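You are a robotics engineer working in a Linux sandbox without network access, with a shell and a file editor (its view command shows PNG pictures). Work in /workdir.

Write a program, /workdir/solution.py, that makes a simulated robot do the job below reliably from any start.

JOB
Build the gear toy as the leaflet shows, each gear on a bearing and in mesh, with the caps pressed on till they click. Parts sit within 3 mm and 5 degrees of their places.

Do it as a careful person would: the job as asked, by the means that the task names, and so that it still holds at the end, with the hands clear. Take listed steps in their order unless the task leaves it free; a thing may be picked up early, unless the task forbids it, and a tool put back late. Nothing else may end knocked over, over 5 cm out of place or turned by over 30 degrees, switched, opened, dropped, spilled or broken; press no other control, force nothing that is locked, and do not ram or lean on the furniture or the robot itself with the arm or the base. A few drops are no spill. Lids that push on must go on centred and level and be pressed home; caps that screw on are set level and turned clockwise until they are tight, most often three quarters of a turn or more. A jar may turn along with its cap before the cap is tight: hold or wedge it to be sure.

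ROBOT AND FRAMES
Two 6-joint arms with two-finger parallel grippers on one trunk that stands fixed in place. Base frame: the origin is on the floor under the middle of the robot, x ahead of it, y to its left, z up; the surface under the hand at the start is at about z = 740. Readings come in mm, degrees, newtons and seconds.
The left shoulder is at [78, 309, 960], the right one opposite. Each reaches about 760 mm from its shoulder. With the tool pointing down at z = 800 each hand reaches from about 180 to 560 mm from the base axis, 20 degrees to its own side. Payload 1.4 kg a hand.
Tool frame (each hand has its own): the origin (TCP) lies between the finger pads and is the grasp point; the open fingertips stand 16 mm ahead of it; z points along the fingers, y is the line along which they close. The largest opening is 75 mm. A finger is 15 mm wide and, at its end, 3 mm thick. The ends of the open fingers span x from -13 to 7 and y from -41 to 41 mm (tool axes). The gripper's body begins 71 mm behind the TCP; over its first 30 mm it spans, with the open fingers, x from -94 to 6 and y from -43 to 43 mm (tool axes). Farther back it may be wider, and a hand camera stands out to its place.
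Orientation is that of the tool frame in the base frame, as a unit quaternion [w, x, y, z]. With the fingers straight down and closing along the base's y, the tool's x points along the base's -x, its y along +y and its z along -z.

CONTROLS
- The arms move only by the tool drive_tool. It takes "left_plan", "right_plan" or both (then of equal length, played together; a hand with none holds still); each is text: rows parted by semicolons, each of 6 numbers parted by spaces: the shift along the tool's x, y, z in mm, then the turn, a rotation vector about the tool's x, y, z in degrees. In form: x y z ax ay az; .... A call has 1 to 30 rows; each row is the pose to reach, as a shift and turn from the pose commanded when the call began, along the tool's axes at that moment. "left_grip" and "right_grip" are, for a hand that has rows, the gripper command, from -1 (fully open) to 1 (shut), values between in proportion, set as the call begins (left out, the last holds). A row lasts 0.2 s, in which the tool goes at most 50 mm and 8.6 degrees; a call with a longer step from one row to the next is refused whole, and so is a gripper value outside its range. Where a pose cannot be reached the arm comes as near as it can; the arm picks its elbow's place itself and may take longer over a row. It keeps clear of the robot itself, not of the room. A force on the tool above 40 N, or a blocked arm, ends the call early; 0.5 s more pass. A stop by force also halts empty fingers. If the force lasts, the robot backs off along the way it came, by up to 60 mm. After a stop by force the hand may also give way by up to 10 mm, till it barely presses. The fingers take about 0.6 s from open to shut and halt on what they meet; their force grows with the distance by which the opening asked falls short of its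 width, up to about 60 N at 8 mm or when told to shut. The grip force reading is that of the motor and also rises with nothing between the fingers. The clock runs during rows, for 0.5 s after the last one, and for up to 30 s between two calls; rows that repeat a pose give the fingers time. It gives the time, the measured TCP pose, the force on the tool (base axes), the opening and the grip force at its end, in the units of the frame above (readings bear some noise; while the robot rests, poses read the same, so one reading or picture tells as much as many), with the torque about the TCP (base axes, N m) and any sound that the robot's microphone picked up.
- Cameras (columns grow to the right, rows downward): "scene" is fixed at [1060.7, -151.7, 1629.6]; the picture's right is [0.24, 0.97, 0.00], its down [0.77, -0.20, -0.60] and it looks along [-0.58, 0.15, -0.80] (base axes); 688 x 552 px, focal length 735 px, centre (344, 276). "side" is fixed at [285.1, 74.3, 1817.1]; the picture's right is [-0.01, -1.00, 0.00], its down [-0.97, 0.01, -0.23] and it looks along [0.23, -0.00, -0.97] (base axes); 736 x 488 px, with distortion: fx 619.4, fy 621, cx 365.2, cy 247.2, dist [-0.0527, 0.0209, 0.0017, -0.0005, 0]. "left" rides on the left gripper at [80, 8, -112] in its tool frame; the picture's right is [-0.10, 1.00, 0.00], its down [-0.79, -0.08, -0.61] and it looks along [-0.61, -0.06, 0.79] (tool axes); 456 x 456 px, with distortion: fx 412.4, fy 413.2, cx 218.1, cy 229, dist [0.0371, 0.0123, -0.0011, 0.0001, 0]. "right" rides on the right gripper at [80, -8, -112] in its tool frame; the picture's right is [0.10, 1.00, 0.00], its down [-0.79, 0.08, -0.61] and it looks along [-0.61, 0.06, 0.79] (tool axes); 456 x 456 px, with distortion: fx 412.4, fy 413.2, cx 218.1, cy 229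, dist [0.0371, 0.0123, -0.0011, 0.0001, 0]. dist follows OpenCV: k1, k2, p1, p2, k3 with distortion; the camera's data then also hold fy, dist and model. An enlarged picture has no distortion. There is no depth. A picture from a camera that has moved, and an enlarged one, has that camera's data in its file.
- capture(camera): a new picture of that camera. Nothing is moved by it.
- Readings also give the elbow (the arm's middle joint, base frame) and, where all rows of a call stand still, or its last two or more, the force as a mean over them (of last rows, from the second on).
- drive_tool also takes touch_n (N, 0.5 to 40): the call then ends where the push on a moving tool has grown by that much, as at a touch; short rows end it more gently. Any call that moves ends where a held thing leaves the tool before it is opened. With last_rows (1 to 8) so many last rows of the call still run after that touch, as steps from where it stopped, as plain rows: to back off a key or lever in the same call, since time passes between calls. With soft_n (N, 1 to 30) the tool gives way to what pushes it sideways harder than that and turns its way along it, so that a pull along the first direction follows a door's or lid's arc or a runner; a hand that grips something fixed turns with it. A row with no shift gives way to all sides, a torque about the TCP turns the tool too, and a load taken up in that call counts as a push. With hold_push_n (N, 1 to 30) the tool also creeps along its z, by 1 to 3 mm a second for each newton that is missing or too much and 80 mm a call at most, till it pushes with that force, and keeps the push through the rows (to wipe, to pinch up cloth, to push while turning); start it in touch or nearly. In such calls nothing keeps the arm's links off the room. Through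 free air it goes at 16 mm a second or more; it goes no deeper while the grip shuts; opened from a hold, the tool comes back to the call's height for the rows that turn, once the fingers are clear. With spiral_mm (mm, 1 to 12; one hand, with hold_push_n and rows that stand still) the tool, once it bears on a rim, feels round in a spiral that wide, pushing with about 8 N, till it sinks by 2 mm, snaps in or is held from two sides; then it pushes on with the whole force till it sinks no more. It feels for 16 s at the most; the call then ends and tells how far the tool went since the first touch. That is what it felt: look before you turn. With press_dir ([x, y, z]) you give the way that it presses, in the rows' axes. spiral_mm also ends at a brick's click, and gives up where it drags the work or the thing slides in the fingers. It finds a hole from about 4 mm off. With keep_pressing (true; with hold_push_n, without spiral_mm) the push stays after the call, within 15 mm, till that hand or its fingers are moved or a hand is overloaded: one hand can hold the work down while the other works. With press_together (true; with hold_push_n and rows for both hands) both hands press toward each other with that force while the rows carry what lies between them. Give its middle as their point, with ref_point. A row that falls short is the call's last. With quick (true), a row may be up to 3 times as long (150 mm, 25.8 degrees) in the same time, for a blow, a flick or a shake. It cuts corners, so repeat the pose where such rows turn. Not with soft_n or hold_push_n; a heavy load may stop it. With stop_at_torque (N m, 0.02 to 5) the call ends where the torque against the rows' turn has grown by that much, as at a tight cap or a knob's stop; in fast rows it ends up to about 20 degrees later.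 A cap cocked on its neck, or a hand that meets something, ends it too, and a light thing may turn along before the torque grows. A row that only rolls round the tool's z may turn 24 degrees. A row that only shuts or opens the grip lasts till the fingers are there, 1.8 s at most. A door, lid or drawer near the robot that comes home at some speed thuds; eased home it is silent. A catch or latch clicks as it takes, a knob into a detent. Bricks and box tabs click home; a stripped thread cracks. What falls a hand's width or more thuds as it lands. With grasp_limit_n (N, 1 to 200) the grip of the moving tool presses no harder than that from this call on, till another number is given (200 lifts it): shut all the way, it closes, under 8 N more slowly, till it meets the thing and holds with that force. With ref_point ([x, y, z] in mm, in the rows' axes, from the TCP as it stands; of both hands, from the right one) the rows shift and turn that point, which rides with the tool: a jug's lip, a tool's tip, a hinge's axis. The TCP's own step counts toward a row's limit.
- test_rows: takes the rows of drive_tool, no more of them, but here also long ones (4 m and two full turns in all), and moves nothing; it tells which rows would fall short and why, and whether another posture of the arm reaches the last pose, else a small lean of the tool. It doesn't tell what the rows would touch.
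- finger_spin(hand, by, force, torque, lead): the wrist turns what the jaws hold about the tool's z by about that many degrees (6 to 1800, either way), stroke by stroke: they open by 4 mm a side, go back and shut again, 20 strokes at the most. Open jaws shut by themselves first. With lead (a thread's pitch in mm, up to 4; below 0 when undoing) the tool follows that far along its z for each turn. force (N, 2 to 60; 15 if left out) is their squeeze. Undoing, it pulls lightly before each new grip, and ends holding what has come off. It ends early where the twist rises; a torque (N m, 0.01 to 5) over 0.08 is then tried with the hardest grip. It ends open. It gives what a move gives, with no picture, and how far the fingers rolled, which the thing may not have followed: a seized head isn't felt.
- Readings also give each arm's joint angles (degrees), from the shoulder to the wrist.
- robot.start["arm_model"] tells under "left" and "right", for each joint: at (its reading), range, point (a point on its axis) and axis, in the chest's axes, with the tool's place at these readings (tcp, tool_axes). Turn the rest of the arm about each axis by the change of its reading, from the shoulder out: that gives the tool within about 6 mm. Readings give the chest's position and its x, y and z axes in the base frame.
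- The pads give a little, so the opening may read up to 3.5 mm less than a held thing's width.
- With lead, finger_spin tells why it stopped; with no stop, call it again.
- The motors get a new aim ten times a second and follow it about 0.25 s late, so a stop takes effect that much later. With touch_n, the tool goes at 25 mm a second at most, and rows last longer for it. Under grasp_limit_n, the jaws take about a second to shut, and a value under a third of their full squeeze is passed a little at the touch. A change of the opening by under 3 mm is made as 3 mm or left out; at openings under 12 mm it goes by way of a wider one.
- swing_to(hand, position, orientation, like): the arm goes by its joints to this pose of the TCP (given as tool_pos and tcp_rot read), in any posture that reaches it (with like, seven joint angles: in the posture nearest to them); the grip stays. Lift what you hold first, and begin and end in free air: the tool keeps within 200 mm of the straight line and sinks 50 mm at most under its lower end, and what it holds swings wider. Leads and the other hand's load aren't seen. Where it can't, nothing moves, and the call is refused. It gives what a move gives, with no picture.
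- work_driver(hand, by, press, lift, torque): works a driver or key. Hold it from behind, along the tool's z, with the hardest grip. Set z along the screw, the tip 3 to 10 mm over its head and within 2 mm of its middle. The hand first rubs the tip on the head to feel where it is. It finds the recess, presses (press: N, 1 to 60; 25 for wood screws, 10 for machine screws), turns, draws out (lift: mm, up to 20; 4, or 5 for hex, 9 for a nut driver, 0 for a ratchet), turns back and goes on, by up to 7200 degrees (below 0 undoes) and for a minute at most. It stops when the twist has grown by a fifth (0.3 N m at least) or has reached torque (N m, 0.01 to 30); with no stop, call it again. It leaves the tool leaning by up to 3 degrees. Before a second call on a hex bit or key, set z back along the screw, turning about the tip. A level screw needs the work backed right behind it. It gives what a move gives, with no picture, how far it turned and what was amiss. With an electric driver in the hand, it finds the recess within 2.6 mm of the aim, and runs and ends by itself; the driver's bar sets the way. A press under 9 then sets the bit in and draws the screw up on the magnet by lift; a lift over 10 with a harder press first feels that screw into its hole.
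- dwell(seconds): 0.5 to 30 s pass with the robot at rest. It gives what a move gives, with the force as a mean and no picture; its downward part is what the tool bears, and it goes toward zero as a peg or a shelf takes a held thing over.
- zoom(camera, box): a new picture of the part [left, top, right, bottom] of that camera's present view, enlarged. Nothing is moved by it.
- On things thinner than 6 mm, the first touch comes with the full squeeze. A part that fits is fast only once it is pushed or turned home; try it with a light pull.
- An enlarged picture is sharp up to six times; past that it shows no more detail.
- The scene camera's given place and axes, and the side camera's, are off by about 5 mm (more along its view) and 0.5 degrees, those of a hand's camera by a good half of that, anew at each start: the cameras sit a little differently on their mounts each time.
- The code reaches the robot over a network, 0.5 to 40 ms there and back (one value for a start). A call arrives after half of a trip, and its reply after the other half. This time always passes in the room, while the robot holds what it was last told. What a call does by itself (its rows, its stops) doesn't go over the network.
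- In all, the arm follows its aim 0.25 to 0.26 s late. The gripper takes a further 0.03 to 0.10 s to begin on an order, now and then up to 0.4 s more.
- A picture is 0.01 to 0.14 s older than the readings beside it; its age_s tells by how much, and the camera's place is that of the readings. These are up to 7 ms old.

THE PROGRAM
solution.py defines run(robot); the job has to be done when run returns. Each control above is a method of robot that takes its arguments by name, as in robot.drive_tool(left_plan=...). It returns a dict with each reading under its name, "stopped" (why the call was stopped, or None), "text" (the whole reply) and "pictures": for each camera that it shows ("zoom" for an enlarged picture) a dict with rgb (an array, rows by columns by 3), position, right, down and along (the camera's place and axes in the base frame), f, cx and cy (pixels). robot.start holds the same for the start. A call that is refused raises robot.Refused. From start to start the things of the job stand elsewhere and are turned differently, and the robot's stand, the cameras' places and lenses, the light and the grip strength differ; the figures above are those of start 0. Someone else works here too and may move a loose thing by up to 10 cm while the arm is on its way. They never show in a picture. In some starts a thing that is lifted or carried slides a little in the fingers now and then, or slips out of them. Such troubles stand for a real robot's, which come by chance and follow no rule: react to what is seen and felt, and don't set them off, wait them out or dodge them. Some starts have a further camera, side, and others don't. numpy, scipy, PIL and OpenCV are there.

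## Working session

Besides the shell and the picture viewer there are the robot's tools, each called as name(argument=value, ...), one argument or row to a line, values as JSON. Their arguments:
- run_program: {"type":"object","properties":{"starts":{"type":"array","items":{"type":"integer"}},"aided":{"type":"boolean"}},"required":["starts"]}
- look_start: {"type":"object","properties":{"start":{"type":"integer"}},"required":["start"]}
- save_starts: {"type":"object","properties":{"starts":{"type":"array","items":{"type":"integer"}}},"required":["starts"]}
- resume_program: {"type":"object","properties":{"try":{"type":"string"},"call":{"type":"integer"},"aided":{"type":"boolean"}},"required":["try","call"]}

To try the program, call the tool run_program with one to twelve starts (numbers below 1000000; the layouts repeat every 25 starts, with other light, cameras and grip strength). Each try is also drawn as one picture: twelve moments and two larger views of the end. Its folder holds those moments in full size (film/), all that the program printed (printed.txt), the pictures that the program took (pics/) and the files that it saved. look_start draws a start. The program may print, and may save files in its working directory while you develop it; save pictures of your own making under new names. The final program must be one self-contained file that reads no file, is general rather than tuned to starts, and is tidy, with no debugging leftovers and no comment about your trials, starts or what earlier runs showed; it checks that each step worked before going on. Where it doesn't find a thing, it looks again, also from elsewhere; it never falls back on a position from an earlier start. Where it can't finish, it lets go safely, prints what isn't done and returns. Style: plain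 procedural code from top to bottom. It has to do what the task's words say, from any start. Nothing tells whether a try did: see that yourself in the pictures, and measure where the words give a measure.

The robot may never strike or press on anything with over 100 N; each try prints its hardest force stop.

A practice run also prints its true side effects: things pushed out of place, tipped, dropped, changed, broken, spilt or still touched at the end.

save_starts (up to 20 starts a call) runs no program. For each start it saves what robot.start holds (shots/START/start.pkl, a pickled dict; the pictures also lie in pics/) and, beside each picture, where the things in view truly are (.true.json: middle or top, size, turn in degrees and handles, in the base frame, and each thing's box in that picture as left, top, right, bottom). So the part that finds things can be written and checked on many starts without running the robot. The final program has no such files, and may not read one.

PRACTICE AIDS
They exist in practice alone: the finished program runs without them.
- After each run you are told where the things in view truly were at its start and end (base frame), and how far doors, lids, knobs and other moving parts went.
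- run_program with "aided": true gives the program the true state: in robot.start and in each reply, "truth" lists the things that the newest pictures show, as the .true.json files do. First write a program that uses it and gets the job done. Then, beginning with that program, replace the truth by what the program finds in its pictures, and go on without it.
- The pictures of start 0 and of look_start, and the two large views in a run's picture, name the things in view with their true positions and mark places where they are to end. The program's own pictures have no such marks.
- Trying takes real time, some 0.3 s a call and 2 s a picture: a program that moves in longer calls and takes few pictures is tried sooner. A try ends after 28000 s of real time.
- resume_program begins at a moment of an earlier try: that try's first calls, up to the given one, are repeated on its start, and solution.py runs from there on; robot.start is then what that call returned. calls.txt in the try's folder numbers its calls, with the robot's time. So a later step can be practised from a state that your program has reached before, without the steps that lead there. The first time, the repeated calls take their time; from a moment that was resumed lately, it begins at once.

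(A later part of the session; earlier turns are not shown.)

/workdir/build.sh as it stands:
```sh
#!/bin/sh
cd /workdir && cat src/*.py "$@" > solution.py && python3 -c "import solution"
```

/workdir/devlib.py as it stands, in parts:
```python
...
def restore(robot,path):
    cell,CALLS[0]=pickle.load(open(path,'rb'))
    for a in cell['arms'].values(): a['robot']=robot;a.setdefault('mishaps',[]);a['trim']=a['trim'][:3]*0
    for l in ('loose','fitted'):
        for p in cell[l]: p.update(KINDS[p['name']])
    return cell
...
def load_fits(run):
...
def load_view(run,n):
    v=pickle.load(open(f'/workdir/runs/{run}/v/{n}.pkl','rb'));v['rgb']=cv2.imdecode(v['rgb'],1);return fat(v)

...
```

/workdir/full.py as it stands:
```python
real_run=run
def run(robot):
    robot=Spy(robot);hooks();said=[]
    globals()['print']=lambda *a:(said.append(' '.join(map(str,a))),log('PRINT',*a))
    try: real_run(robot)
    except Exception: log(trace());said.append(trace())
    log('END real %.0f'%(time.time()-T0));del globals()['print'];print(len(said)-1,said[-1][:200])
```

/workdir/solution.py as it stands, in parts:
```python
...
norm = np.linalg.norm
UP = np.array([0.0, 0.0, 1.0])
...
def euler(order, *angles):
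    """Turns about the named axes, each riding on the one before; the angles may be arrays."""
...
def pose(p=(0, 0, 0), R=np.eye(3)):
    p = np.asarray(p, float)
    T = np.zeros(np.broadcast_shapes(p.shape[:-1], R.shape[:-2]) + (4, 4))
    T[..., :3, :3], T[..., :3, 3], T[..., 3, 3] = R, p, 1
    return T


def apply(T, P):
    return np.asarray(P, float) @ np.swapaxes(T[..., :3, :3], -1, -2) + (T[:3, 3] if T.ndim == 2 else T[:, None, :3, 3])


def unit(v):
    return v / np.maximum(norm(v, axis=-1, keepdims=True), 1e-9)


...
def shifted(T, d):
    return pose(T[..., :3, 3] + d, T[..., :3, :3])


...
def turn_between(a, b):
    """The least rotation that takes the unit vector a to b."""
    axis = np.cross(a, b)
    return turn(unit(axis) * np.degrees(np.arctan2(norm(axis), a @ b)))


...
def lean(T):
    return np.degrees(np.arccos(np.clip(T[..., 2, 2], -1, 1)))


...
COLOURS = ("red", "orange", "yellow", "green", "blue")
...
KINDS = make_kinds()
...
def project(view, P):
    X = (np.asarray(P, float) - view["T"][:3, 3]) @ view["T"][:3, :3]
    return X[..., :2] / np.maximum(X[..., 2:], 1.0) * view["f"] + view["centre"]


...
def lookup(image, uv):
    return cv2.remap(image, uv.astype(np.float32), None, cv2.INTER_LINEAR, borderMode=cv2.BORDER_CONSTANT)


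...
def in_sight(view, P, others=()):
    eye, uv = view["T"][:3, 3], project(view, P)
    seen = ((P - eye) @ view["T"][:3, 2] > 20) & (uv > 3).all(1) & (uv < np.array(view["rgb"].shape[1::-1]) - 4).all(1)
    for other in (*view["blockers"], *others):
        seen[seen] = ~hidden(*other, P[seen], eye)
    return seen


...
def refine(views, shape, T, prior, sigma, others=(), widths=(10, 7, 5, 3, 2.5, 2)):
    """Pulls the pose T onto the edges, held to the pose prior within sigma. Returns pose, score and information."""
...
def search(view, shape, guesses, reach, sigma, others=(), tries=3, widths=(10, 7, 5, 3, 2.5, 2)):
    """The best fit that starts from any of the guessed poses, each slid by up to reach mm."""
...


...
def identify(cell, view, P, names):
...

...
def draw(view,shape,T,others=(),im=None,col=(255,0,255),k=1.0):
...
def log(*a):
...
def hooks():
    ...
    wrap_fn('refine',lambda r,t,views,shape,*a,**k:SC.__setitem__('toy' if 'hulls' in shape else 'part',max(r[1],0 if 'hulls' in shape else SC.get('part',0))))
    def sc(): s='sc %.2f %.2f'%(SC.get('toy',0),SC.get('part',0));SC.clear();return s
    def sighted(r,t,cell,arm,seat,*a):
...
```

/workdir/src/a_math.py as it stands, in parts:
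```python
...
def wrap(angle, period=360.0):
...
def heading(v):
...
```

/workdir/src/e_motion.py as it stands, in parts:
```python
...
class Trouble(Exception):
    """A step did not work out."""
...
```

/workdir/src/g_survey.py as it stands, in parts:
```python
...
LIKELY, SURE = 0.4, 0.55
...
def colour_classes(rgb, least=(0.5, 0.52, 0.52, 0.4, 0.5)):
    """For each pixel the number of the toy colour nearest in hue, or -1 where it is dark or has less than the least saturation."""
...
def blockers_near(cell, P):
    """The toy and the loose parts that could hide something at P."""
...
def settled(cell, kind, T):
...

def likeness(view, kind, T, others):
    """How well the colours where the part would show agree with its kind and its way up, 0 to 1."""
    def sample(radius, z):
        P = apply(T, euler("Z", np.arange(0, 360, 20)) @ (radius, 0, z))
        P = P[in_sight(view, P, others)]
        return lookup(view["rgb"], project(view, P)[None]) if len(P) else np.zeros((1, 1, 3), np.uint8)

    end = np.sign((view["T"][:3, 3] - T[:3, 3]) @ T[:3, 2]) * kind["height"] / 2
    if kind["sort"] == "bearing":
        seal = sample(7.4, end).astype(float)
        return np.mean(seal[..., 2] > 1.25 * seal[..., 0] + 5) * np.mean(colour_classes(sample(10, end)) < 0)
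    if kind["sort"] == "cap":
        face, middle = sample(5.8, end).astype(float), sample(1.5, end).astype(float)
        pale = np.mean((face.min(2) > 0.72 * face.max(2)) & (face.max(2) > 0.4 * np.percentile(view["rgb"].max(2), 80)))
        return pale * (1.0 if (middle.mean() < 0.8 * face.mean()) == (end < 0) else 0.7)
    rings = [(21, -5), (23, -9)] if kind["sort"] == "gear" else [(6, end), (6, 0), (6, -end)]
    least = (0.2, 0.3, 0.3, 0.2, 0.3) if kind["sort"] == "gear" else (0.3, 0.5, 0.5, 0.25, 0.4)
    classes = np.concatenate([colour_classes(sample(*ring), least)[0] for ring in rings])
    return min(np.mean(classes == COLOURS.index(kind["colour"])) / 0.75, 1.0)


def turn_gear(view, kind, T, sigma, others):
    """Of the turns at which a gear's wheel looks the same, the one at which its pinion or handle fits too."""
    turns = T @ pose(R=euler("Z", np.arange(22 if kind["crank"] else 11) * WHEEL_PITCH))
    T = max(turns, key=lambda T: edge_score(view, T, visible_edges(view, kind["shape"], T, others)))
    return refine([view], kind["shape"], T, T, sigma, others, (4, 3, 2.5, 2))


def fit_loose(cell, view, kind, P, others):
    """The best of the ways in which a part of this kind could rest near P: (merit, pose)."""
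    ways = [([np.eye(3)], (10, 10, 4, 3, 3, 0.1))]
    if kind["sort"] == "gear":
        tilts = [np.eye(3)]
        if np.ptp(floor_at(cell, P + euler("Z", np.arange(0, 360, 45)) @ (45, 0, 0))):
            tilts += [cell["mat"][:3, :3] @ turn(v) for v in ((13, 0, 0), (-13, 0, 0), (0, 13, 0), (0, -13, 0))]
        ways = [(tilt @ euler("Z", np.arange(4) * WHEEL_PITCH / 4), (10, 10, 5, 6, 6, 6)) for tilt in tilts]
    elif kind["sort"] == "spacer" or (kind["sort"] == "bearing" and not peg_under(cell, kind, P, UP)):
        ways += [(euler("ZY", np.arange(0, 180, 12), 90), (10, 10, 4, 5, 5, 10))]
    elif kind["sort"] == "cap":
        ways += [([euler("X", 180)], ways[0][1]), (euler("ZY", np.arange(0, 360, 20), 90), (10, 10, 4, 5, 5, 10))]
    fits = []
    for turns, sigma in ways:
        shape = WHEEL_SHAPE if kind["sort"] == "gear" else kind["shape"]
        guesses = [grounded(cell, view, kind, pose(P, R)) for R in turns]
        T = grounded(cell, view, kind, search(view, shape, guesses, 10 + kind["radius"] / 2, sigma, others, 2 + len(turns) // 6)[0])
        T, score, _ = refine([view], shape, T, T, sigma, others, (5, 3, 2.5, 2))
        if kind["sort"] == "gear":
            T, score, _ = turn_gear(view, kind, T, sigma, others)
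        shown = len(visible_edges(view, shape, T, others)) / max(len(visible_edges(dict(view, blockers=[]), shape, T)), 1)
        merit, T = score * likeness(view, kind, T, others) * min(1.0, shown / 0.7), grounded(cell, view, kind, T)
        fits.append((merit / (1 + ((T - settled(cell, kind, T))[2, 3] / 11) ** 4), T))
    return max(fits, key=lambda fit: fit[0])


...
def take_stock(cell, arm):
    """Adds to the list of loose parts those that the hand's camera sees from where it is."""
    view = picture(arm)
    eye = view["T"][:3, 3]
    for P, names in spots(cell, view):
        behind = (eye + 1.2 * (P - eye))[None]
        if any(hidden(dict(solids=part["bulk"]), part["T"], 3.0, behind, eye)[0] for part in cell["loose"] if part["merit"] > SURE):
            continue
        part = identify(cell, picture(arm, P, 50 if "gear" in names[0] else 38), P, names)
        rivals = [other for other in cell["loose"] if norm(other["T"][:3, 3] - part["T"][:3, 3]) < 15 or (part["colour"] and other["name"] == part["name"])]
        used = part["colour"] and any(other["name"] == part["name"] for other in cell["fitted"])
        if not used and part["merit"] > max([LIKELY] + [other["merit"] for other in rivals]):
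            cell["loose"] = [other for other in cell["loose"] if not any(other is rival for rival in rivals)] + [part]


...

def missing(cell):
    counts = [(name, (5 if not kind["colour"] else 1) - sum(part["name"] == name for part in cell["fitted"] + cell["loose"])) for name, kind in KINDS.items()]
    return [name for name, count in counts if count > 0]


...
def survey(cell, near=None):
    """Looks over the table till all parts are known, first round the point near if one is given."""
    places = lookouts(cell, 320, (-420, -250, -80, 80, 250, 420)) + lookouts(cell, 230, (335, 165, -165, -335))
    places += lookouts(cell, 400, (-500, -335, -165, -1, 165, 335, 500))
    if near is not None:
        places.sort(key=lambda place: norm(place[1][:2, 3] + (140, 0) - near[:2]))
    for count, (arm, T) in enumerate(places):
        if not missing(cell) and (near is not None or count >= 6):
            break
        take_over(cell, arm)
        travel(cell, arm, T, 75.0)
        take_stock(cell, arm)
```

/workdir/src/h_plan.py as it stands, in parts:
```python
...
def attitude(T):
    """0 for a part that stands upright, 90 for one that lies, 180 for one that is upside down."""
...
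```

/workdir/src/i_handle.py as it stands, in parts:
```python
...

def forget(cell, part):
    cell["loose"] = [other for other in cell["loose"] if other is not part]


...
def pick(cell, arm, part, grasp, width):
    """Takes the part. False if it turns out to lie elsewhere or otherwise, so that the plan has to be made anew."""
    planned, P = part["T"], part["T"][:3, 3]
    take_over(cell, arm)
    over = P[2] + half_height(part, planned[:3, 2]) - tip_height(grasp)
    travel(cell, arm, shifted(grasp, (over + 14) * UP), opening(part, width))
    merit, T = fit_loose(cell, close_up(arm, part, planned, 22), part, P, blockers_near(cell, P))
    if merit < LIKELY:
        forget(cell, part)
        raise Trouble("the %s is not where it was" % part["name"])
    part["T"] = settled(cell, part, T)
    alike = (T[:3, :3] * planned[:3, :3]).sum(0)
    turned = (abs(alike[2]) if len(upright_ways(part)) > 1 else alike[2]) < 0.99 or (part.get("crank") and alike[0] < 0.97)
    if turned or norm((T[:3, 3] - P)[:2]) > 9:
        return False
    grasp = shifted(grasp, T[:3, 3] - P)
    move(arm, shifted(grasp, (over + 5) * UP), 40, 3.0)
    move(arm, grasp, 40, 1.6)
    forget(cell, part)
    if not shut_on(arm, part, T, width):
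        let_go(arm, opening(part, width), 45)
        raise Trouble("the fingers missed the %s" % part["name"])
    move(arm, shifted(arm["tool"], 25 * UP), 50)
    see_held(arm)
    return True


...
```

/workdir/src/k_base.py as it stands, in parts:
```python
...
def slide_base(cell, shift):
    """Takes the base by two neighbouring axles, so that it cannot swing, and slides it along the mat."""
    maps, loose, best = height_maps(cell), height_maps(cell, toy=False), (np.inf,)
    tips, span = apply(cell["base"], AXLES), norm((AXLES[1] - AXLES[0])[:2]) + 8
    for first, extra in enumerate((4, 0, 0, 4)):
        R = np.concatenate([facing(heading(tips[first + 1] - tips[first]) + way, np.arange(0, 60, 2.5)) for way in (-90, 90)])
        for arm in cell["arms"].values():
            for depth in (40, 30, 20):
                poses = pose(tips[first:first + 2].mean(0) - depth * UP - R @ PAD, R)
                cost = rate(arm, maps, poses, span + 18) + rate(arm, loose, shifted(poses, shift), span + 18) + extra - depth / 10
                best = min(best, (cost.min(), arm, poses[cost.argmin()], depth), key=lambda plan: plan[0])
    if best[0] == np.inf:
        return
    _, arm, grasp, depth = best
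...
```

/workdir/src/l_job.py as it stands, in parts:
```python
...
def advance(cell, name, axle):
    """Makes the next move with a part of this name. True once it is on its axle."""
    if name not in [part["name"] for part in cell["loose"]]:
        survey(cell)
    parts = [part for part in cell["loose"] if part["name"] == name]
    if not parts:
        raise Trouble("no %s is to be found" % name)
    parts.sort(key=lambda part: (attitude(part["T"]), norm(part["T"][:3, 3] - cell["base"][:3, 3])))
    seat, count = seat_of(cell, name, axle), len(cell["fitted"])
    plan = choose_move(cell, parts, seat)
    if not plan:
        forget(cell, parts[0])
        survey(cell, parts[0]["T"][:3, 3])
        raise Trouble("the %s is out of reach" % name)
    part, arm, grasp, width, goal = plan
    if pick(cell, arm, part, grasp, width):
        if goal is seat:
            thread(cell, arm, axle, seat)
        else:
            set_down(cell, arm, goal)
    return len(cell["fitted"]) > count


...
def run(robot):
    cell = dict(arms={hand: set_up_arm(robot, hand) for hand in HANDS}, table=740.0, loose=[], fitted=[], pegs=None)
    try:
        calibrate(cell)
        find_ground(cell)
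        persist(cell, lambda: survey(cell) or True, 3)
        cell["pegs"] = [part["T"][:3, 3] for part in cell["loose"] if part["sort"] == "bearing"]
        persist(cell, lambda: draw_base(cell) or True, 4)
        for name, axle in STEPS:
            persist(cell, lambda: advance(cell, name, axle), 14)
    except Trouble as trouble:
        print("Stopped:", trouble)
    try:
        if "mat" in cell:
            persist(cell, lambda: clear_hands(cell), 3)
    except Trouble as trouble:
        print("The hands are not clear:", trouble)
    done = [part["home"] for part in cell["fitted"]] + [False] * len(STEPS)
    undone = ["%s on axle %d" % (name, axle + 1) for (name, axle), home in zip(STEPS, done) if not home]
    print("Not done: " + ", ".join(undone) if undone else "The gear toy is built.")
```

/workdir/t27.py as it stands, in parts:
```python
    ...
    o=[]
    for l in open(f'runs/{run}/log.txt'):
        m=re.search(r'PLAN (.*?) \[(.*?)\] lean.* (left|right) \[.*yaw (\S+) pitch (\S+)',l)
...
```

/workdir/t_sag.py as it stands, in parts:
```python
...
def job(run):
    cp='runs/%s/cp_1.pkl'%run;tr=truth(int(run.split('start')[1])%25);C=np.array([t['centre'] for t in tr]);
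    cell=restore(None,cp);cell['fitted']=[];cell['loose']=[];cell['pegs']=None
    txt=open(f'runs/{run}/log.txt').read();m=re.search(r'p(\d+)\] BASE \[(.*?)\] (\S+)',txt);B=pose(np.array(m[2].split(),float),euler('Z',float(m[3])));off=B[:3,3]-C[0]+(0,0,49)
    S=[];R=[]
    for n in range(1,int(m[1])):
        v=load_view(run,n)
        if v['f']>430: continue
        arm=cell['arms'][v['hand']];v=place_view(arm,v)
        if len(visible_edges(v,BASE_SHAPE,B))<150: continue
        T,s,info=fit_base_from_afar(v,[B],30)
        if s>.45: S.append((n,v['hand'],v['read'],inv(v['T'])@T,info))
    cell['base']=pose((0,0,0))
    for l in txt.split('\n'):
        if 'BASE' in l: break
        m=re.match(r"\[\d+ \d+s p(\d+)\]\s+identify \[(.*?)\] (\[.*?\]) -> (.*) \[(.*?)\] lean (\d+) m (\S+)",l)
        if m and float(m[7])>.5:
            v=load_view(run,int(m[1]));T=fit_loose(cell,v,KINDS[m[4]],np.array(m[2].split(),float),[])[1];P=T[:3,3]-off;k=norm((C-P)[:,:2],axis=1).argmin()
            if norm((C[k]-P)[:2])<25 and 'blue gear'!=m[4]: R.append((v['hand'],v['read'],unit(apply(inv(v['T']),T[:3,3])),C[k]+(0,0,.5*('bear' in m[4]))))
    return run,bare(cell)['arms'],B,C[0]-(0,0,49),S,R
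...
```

```bash
cd /workdir && python3 - <<'E'
def sub(f,a,b,n=1):
    p='src/'+f;s=open(p).read();assert s.count(a)>=1,(f,a);open(p,'w').write(s.replace(a,b,n))
s=open('src/g_survey.py').read()
a=s.index('def likeness');b=s.index('def turn_gear')
s=s[:a]+'''def likeness(view, kind, T, others):
    """How well the colours where the part would show, and round it, agree with its kind and its way up, 0 to 1."""
    def sample(radius, z, T=T):
        P = apply(T, euler("Z", np.arange(0, 360, 20)) @ (radius, 0, z))
        P = P[in_sight(view, P, others)]
        return lookup(view["rgb"], project(view, P)[None]).astype(float) if len(P) else np.zeros((1, 1, 3))

    to_eye = unit(view["T"][:3, 3] - T[:3, 3])
    end, end_shows = np.sign(to_eye @ T[:3, 2]) * kind["height"] / 2, abs(to_eye @ T[:3, 2]) > 0.35
    if kind["sort"] == "bearing":
        seal = sample(7.4, end)
        return (np.mean(seal[..., 2] > 1.25 * seal[..., 0] + 5) if end_shows else 0.8) * np.mean(colour_classes(sample(10, end)) < 0)
    if kind["sort"] == "cap":
        face = sample(5.8, end) if end_shows else np.hstack([sample(6.5, z) for z in (-4.5, -2, 3.5)])
        pale = np.mean((face.min(2) > 0.72 * face.max(2)) & (face.max(2) > 0.4 * np.percentile(view["rgb"].max(2), 80)))
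        return pale ** 3 * (0.7 if end_shows and (sample(1.5, end).mean() < 0.8 * face.mean()) != (end < 0) else 1.0)
    rings = [(21, -5), (23, -9)] if kind["sort"] == "gear" else [(6, end), (6, 0), (6, -end)]
    least = (0.2, 0.3, 0.3, 0.2, 0.3) if kind["sort"] == "gear" else (0.3, 0.5, 0.5, 0.25, 0.4)
    own = colour_classes(np.hstack([sample(*ring) for ring in rings]), least) == COLOURS.index(kind["colour"])
    around = sample(np.hypot(kind["radius"], kind["height"] / 2) + 4, 0, pose(T[:3, 3], turn_between(UP, to_eye)))
    return min(own.mean() / 0.6, 1.0) * min(1.2 - 1.5 * np.mean(colour_classes(around) == COLOURS.index(kind["colour"])), 1.0)


'''+s[b:]
open('src/g_survey.py','w').write(s)
sub('g_survey.py','''        T, score, _ = refine([view], shape, T, T, sigma, others, (5, 3, 2.5, 2))
''','''        depths = [shifted(T, unit(T[:3, 3] - view["T"][:3, 3]) * farther) for farther in (0, -8, 8)]
        T, score, _ = max((refine([view], shape, T, T, sigma, others, (8, 5, 3, 2.5, 2)) for T in depths), key=lambda fit: fit[1])
''')
sub('g_survey.py','''norm(other["T"][:3, 3] - part["T"][:3, 3]) < 15 or''','''norm(other["T"][:3, 3] - part["T"][:3, 3]) < 22 or''')
E
cat > t_id.py <<'E'
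from solution import *
import sys
from multiprocessing import Pool
def job(a):
    run,r=a;v=load_view(run,r['n']);k=KINDS[r['name']];r['cell']['loose']=[p for p in r['cell']['loose']]
    m,T=fit_loose(r['cell'],v,k,r['P'],blockers_near(r['cell'],r['P']));return run,r['n'],r['name'],r['look'],r['merit'],m,T
J=[]
for run in sys.argv[1:]:
    seen=set()
    for r in load_fits(run):
        key=(r['name'],r['look'],tuple(np.round(r['P'][:2]/8)),round(r['merit'],1))
        if .12<r['merit']<.7 and key not in seen: seen.add(key);J.append((run,r))
print(len(J))
with Pool(2) as P: R=P.map(job,J)
pickle.dump(R,open('id.pkl','wb'))
for run,n,name,look,m0,m,T in R:
    if max(m,m0)>.33 and (m<.6 or m0<.45): print(run[-6:],n,name,'L'*look,'%.2f>%.2f'%(m0,m),'%.0f %.0f %.0f l%.0f'%(*T[:3,3],lean(T)))
E
./build.sh devlib.py full.py; time python3 t_id.py 033_start1 033_start9 028_start0 028_start1 028_start4 028_start5 028_start8 028_start9
```

```text
Traceback (most recent call last):
  File "/workdir/t_id.py", line 10, in <module>
    for r in load_fits(run):
             ~~~~~~~~~^^^^^
  File "/workdir/solution.py", line 1764, in load_fits
    f=open(f'/workdir/runs/{run}/fits.pkl','rb');out=[]
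FileNotFoundError: [Errno 2] No such file or directory: '/workdir/runs/028_start0/fits.pkl'

real	0m0.487s
user	0m0.645s
sys	0m0.048s
```

```bash
cd /workdir && cat > t_id.py <<'E'
from solution import *
import sys,re,glob
from multiprocessing import Pool
def job(a):
    run,n,P,names,m0,cell=a;v=load_view(run,n);p=identify(cell,v,P,names);return run,n,p['name'],m0,p['merit'],p['T']
J=[]
for run in sys.argv[1:]:
    txt=open(f'runs/{run}/log.txt').read();seen=set()
    m=re.search(r'BASE \[(.*?)\] (\S+) goal.*mat \[(.*?)\]',txt);B=np.array(m[1].split(),float)
    cell=dict(base=pose(B,euler('Z',float(m[2]))),mat=pose(np.array(m[3].split(),float)),table=B[2]-9,loose=[],fitted=[],pegs=None)
    for m in re.finditer(r"p(\d+)\]\s+identify \[(.*?)\] (\[.*?\]) -> (.*) \[(.*?)\] lean (\d+) m (\S+)",txt):
        P=np.array(m[2].split(),float);key=(m[4],tuple(np.round(P[:2]/8)),round(float(m[7]),1))
        if .1<float(m[7])<.72 and key not in seen: seen.add(key);J.append((run,int(m[1]),P,eval(m[3]),float(m[7]),cell))
print(len(J))
with Pool(2) as P: R=P.map(job,J)
pickle.dump(R,open('id.pkl','wb'))
print(' | '.join('%s %d %s %.2f>%.2f %.0f %.0f l%.0f'%(run[:3]+run[9:],n,name.replace(' spacer','S').replace(' gear','G'),m0,m,*T[:2,3],lean(T)) for run,n,name,m0,m,T in R if max(m,m0)>.33 and (m<.6 or m0<.45)))
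E
time python3 t_id.py 033_start1 033_start9 028_start0 028_start1 028_start4 028_start5 028_start8 028_start9
```

```text
180
0331 31 blueS 0.59>0.59 495 -138 l1 | 0331 39 cap 0.36>0.50 346 -45 l89 | 0331 45 cap 0.42>0.39 347 -44 l91 | 0331 57 cap 0.40>0.41 393 47 l92 | 0331 90 greenS 0.44>0.24 604 -501 l93 | 0331 91 greenS 0.51>0.54 637 -287 l88 | 0331 228 greenG 0.59>0.58 319 82 l0 | 0339 46 cap 0.39>0.31 394 11 l89 | 0339 303 cap 0.39>0.58 419 198 l86 | 0280 39 redG 0.50>0.50 559 156 l1 | 0280 45 yellowG 0.56>0.55 532 243 l0 | 0280 46 blueS 0.32>0.40 417 271 l2 | 0280 69 redG 0.65>0.00 563 67 l1 | 0281 22 greenS 0.28>0.72 621 -289 l89 | 0281 30 blueS 0.59>0.59 488 -138 l1 | 0281 31 greenS 0.14>0.43 631 -284 l89 | 0281 38 cap 0.26>0.60 344 -46 l89 | 0281 44 cap 0.43>0.41 347 -45 l91 | 0281 54 greenS 0.19>0.46 633 -281 l90 | 0281 56 cap 0.36>0.52 341 -47 l89 | 0281 57 cap 0.42>0.44 386 61 l90 | 0281 59 greenS 0.20>0.47 622 -286 l89 | 0281 61 cap 0.34>0.34 551 -637 l5 | 0281 67 greenS 0.24>0.52 628 -287 l88 | 0281 109 greenS 0.15>0.43 631 -284 l90 | 0281 111 cap 0.37>0.56 344 -47 l89 | 0281 121 greenS 0.17>0.41 636 -279 l91 | 0281 124 greenS 0.21>0.54 623 -285 l90 | 0281 128 cap 0.36>0.35 549 -637 l4 | 0281 132 greenS 0.28>0.52 629 -288 l88 | 0281 147 cap 0.44>0.44 390 62 l88 | 0281 164 cap 0.24>0.34 594 -539 l95 | 0281 170 cap 0.22>0.33 578 -637 l87 | 0281 186 cap 0.44>0.45 390 61 l88 | 0281 193 cap 0.33>0.34 480 -532 l2 | 0281 239 cap 0.32>0.34 509 -560 l1 | 0281 253 cap 0.35>0.34 392 47 l90 | 0281 292 cap 0.36>0.34 393 48 l89 | 0281 306 cap 0.41>0.41 594 -540 l93 | 0281 363 greenS 0.16>0.45 631 -284 l89 | 0281 369 greenS 0.28>0.57 627 -287 l88 | 0281 373 greenS 0.25>0.66 622 -288 l89 | 0281 433 greenS 0.15>0.48 622 -286 l89 | 0281 464 cap 0.36>0.35 480 -534 l3 | 0281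 555 cap 0.35>0.34 393 48 l90 | 0281 565 cap 0.34>0.38 456 -507 l1 | 0281 661 greenS 0.15>0.40 634 -281 l90 | 0281 704 cap 0.29>0.42 593 -540 l94 | 0284 33 yellowS 0.46>0.31 713 -243 l1 | 0284 50 greenG 0.30>0.62 696 303 l18 | 0284 187 redG 0.58>0.59 320 -0 l1 | 0284 229 greenG 0.43>0.64 702 305 l17 | 0285 39 redG 0.57>0.56 638 66 l1 | 0288 30 cap 0.24>0.33 532 -632 l175 | 0288 41 yellowG 0.56>0.58 539 236 l0 | 0289 24 cap 0.53>0.49 386 -360 l1
real	0m25.375s
user	0m47.678s
sys	0m0.433s
```

```bash
cd /workdir && cat > t29.py <<'E'
from solution import *
import sys
R=pickle.load(open('id.pkl','rb'));ims=[]
for a in sys.argv[1:]:
    k,n=a.split(':');r=[r for r in R if r[0][:3]+r[0][9:]==k and r[1]==int(n)][0];v=load_view(r[0],r[1]);K=KINDS[r[2]]
    m,T=fit_loose(dict(mat=pose((536,50,749)),table=740.3,pegs=None),v,K,r[5][:3,3],[])
    im=cv2.resize(draw(v,K['shape'],T),(400,400));cv2.putText(im,a+' %.2f %.2f'%(m,likeness(v,K,T,())),(4,20),0,.6,(255,0,255),2);ims.append(im)
ims+=[ims[0]*0]*(-len(ims)%4)
cv2.imwrite('m1.png',np.vstack([np.hstack(ims[i:i+4]) for i in range(0,len(ims),4)])[...,::-1])
E
python3 t29.py 0331:45 0331:57 0281:306 0281:661 0331:31 0284:33 0280:69 0289:24
```

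```text
(no output)
```

View /workdir/m1.png

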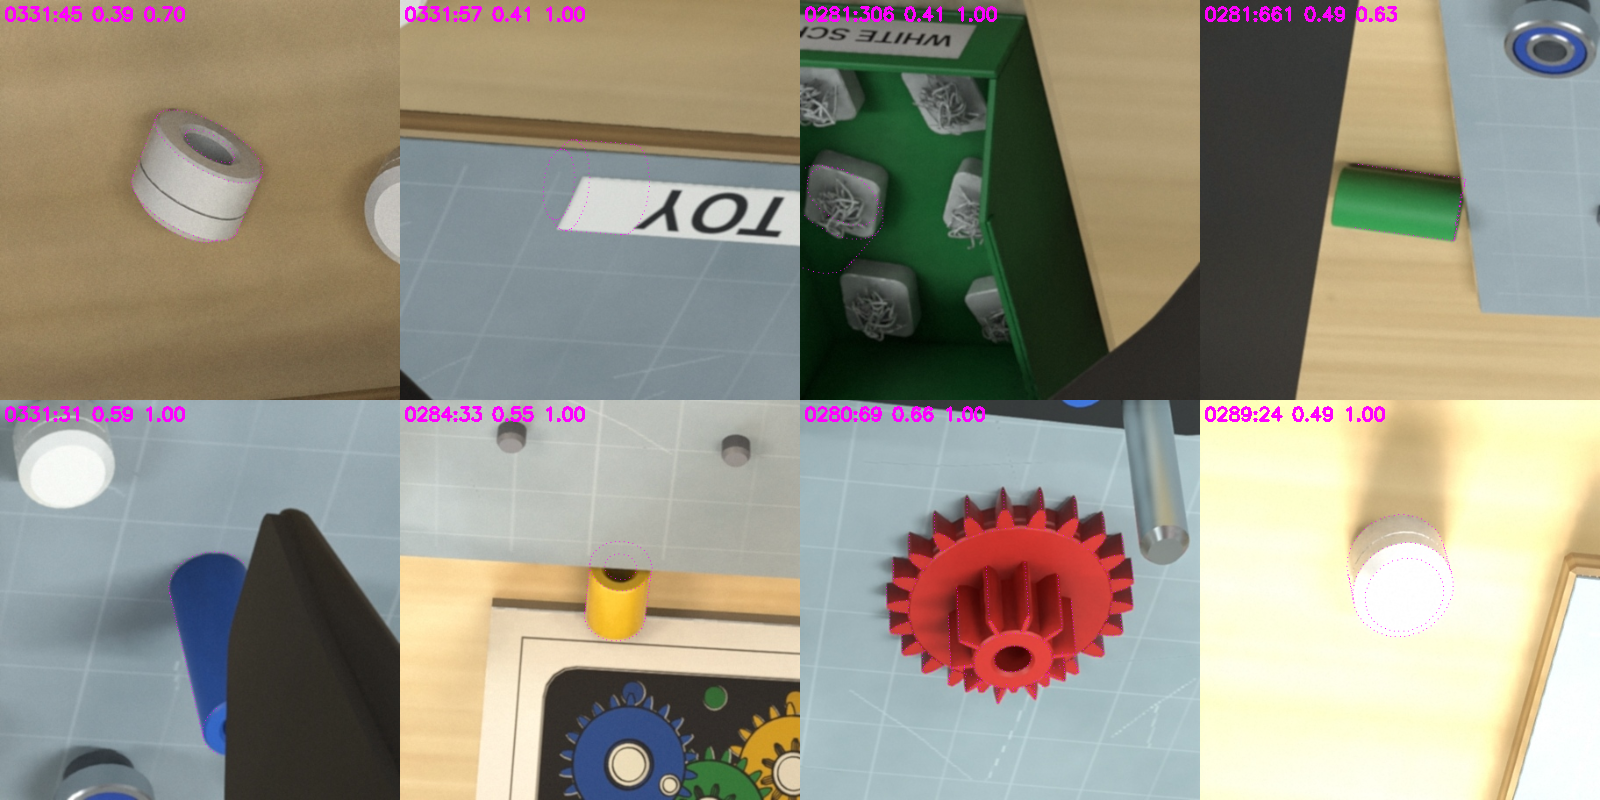

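```bash
cd /workdir && python3 - <<'E'
def sub(f,a,b,n=1):
    p='src/'+f;s=open(p).read();assert s.count(a)>=1,(f,a);open(p,'w').write(s.replace(a,b,n))
sub('g_survey.py','''    end, end_shows = np.sign(to_eye @ T[:3, 2]) * kind["height"] / 2, abs(to_eye @ T[:3, 2]) > 0.35
''','''    end, end_shows = np.sign(to_eye @ T[:3, 2]) * kind["height"] / 2, abs(to_eye @ T[:3, 2])
''')
sub('g_survey.py','+ 5) if end_shows else 0.8)','+ 5) if end_shows > 0.35 else 0.8)')
sub('g_survey.py','face = sample(5.8, end) if end_shows else','face = sample(5.8, end) if end_shows > 0.5 else')
sub('g_survey.py','(0.7 if end_shows and','(0.7 if end_shows > 0.7 and')
sub('g_survey.py','[(6, end), (6, 0), (6, -end)]','[(6, 0.75 * end), (6, 0), (6, -0.75 * end)]')
sub('g_survey.py','''            T, score, _ = turn_gear(view, kind, T, sigma, others)
        shown''','''            T, score, _ = turn_gear(view, kind, T, sigma, others)
            score *= 1.2
        shown''')
sub('g_survey.py','''        if not used and part["merit"] > max([LIKELY] + [other["merit"] for other in rivals]):''',
'''        doubted = any(norm((P - part["T"][:3, 3])[:2]) < 25 for P in cell["phantoms"])
        if not used and part["merit"] > max([SURE if doubted else LIKELY] + [other["merit"] for other in rivals]):''')
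sub('g_survey.py','''def missing(cell):
    counts = [(name, (5 if not kind["colour"] else 1) - sum(part["name"] == name for part in cell["fitted"] + cell["loose"])) for name, kind in KINDS.items()]
    return [name for name, count in counts if count > 0]
''','''def missing(cell, merit=LIKELY):
    known = [part["name"] for part in cell["fitted"] + [part for part in cell["loose"] if part["merit"] > merit]]
    return [name for name, kind in KINDS.items() if known.count(name) < (1 if kind["colour"] else 5)]
''')
sub('g_survey.py','''        if not missing(cell) and (near is not None or count >= 6):''','''        if not missing(cell) if near is not None else count >= 6 and not missing(cell, SURE):''')
sub('i_handle.py','''        forget(cell, part)
        raise Trouble("the %s is not where''','''        forget(cell, part)
        cell["phantoms"].append(P)
        raise Trouble("the %s is not where''')
sub('i_handle.py','''    part["T"] = settled(cell, part, T)''','''    part["T"], part["merit"] = settled(cell, part, T), max(merit, part["merit"])''')
sub('l_job.py','''    if not parts:
''','''    if not parts:
        cell["phantoms"] = []
''')
sub('l_job.py','key=lambda part: (attitude(part["T"]),','key=lambda part: (part["merit"] < SURE, attitude(part["T"]),')
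sub('l_job.py','loose=[], fitted=[], pegs=None','loose=[], fitted=[], phantoms=[], pegs=None')
s=open('devlib.py').read();s=s.replace("    for a in cell['arms'].values(): a['robot']=robot;","    cell.setdefault('phantoms',[])\n    for a in cell['arms'].values(): a['robot']=robot;");open('devlib.py','w').write(s)
E
./build.sh devlib.py full.py; python3 t_id.py 033_start1 033_start9 028_start1 028_start4 028_start9 | tr '|' '\n' | awk '{split($4,a,">"); if (a[2]>0.36) printf "%s|",$0}'
```

```text
0331 31 blueS 0.59>0.59 495 -138 l1 | 0331 39 cap 0.36>0.50 346 -45 l89 | 0331 45 cap 0.42>0.56 347 -44 l91 | 0331 57 cap 0.40>0.41 393 47 l92 | 0331 91 greenS 0.51>0.54 637 -287 l88 | 0339 303 cap 0.39>0.58 419 198 l86 | 0339 305 cap 0.25>0.42 391 6 l87 | 0281 22 greenS 0.28>0.73 621 -289 l89 | 0281 30 blueS 0.59>0.59 488 -138 l1 | 0281 31 greenS 0.14>0.64 631 -284 l89 | 0281 38 cap 0.26>0.60 344 -46 l89 | 0281 44 cap 0.43>0.59 347 -45 l91 | 0281 54 greenS 0.19>0.68 633 -281 l90 | 0281 56 cap 0.36>0.52 341 -47 l89 | 0281 59 greenS 0.20>0.66 622 -286 l89 | 0281 67 greenS 0.24>0.67 628 -287 l88 | 0281 109 greenS 0.15>0.64 631 -284 l90 | 0281 111 cap 0.37>0.56 344 -47 l89 | 0281 121 greenS 0.17>0.56 636 -279 l91 | 0281 124 greenS 0.21>0.60 623 -285 l90 | 0281 132 greenS 0.28>0.67 629 -288 l88 | 0281 147 cap 0.44>0.44 390 62 l88 | 0281 186 cap 0.44>0.45 390 61 l88 | 0281 306 cap 0.41>0.41 594 -540 l93 | 0281 363 greenS 0.16>0.63 631 -284 l89 | 0281 369 greenS 0.28>0.68 627 -287 l88 | 0281 373 greenS 0.25>0.77 622 -288 l89 | 0281 433 greenS 0.15>0.68 622 -286 l89 | 0281 565 cap 0.34>0.38 456 -507 l1 | 0281 661 greenS 0.15>0.64 634 -281 l90 | 0281 704 cap 0.29>0.42 593 -540 l94 | 0284 50 greenG 0.30>0.74 696 303 l18 | 0284 229 greenG 0.43>0.76 702 305 l17 | 0289 24 cap 0.53>0.49 386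 -360 l1|
```

```bash
cd /workdir && python3 - <<'E'
def sub(f,a,b,n=1):
    p='src/'+f;s=open(p).read();assert s.count(a)>=1,(f,a);open(p,'w').write(s.replace(a,b,n))
sub('k_base.py','''"""Takes the base by two neighbouring axles, so that it cannot swing, and slides it along the mat."""''',
'''"""Takes the base by two neighbouring axles and slides it along the mat. The pair is chosen so that it swings square, if at all."""''')
sub('k_base.py','''    for first, extra in enumerate((4, 0, 0, 4)):
''','''    askew = wrap(heading(cell["base"][:3, 0]) - heading(cell["mat"][:3, 1]), 180)
    for first in range(4):
        lever = np.cross(tips[first:first + 2].mean(0) - cell["base"][:3, 3], shift)[2]
        extra = ((askew + lever / 200) ** 2 + (lever / 200) ** 2) / 50
''')
E
./build.sh devlib.py full.py
```

```text
(no output)
```

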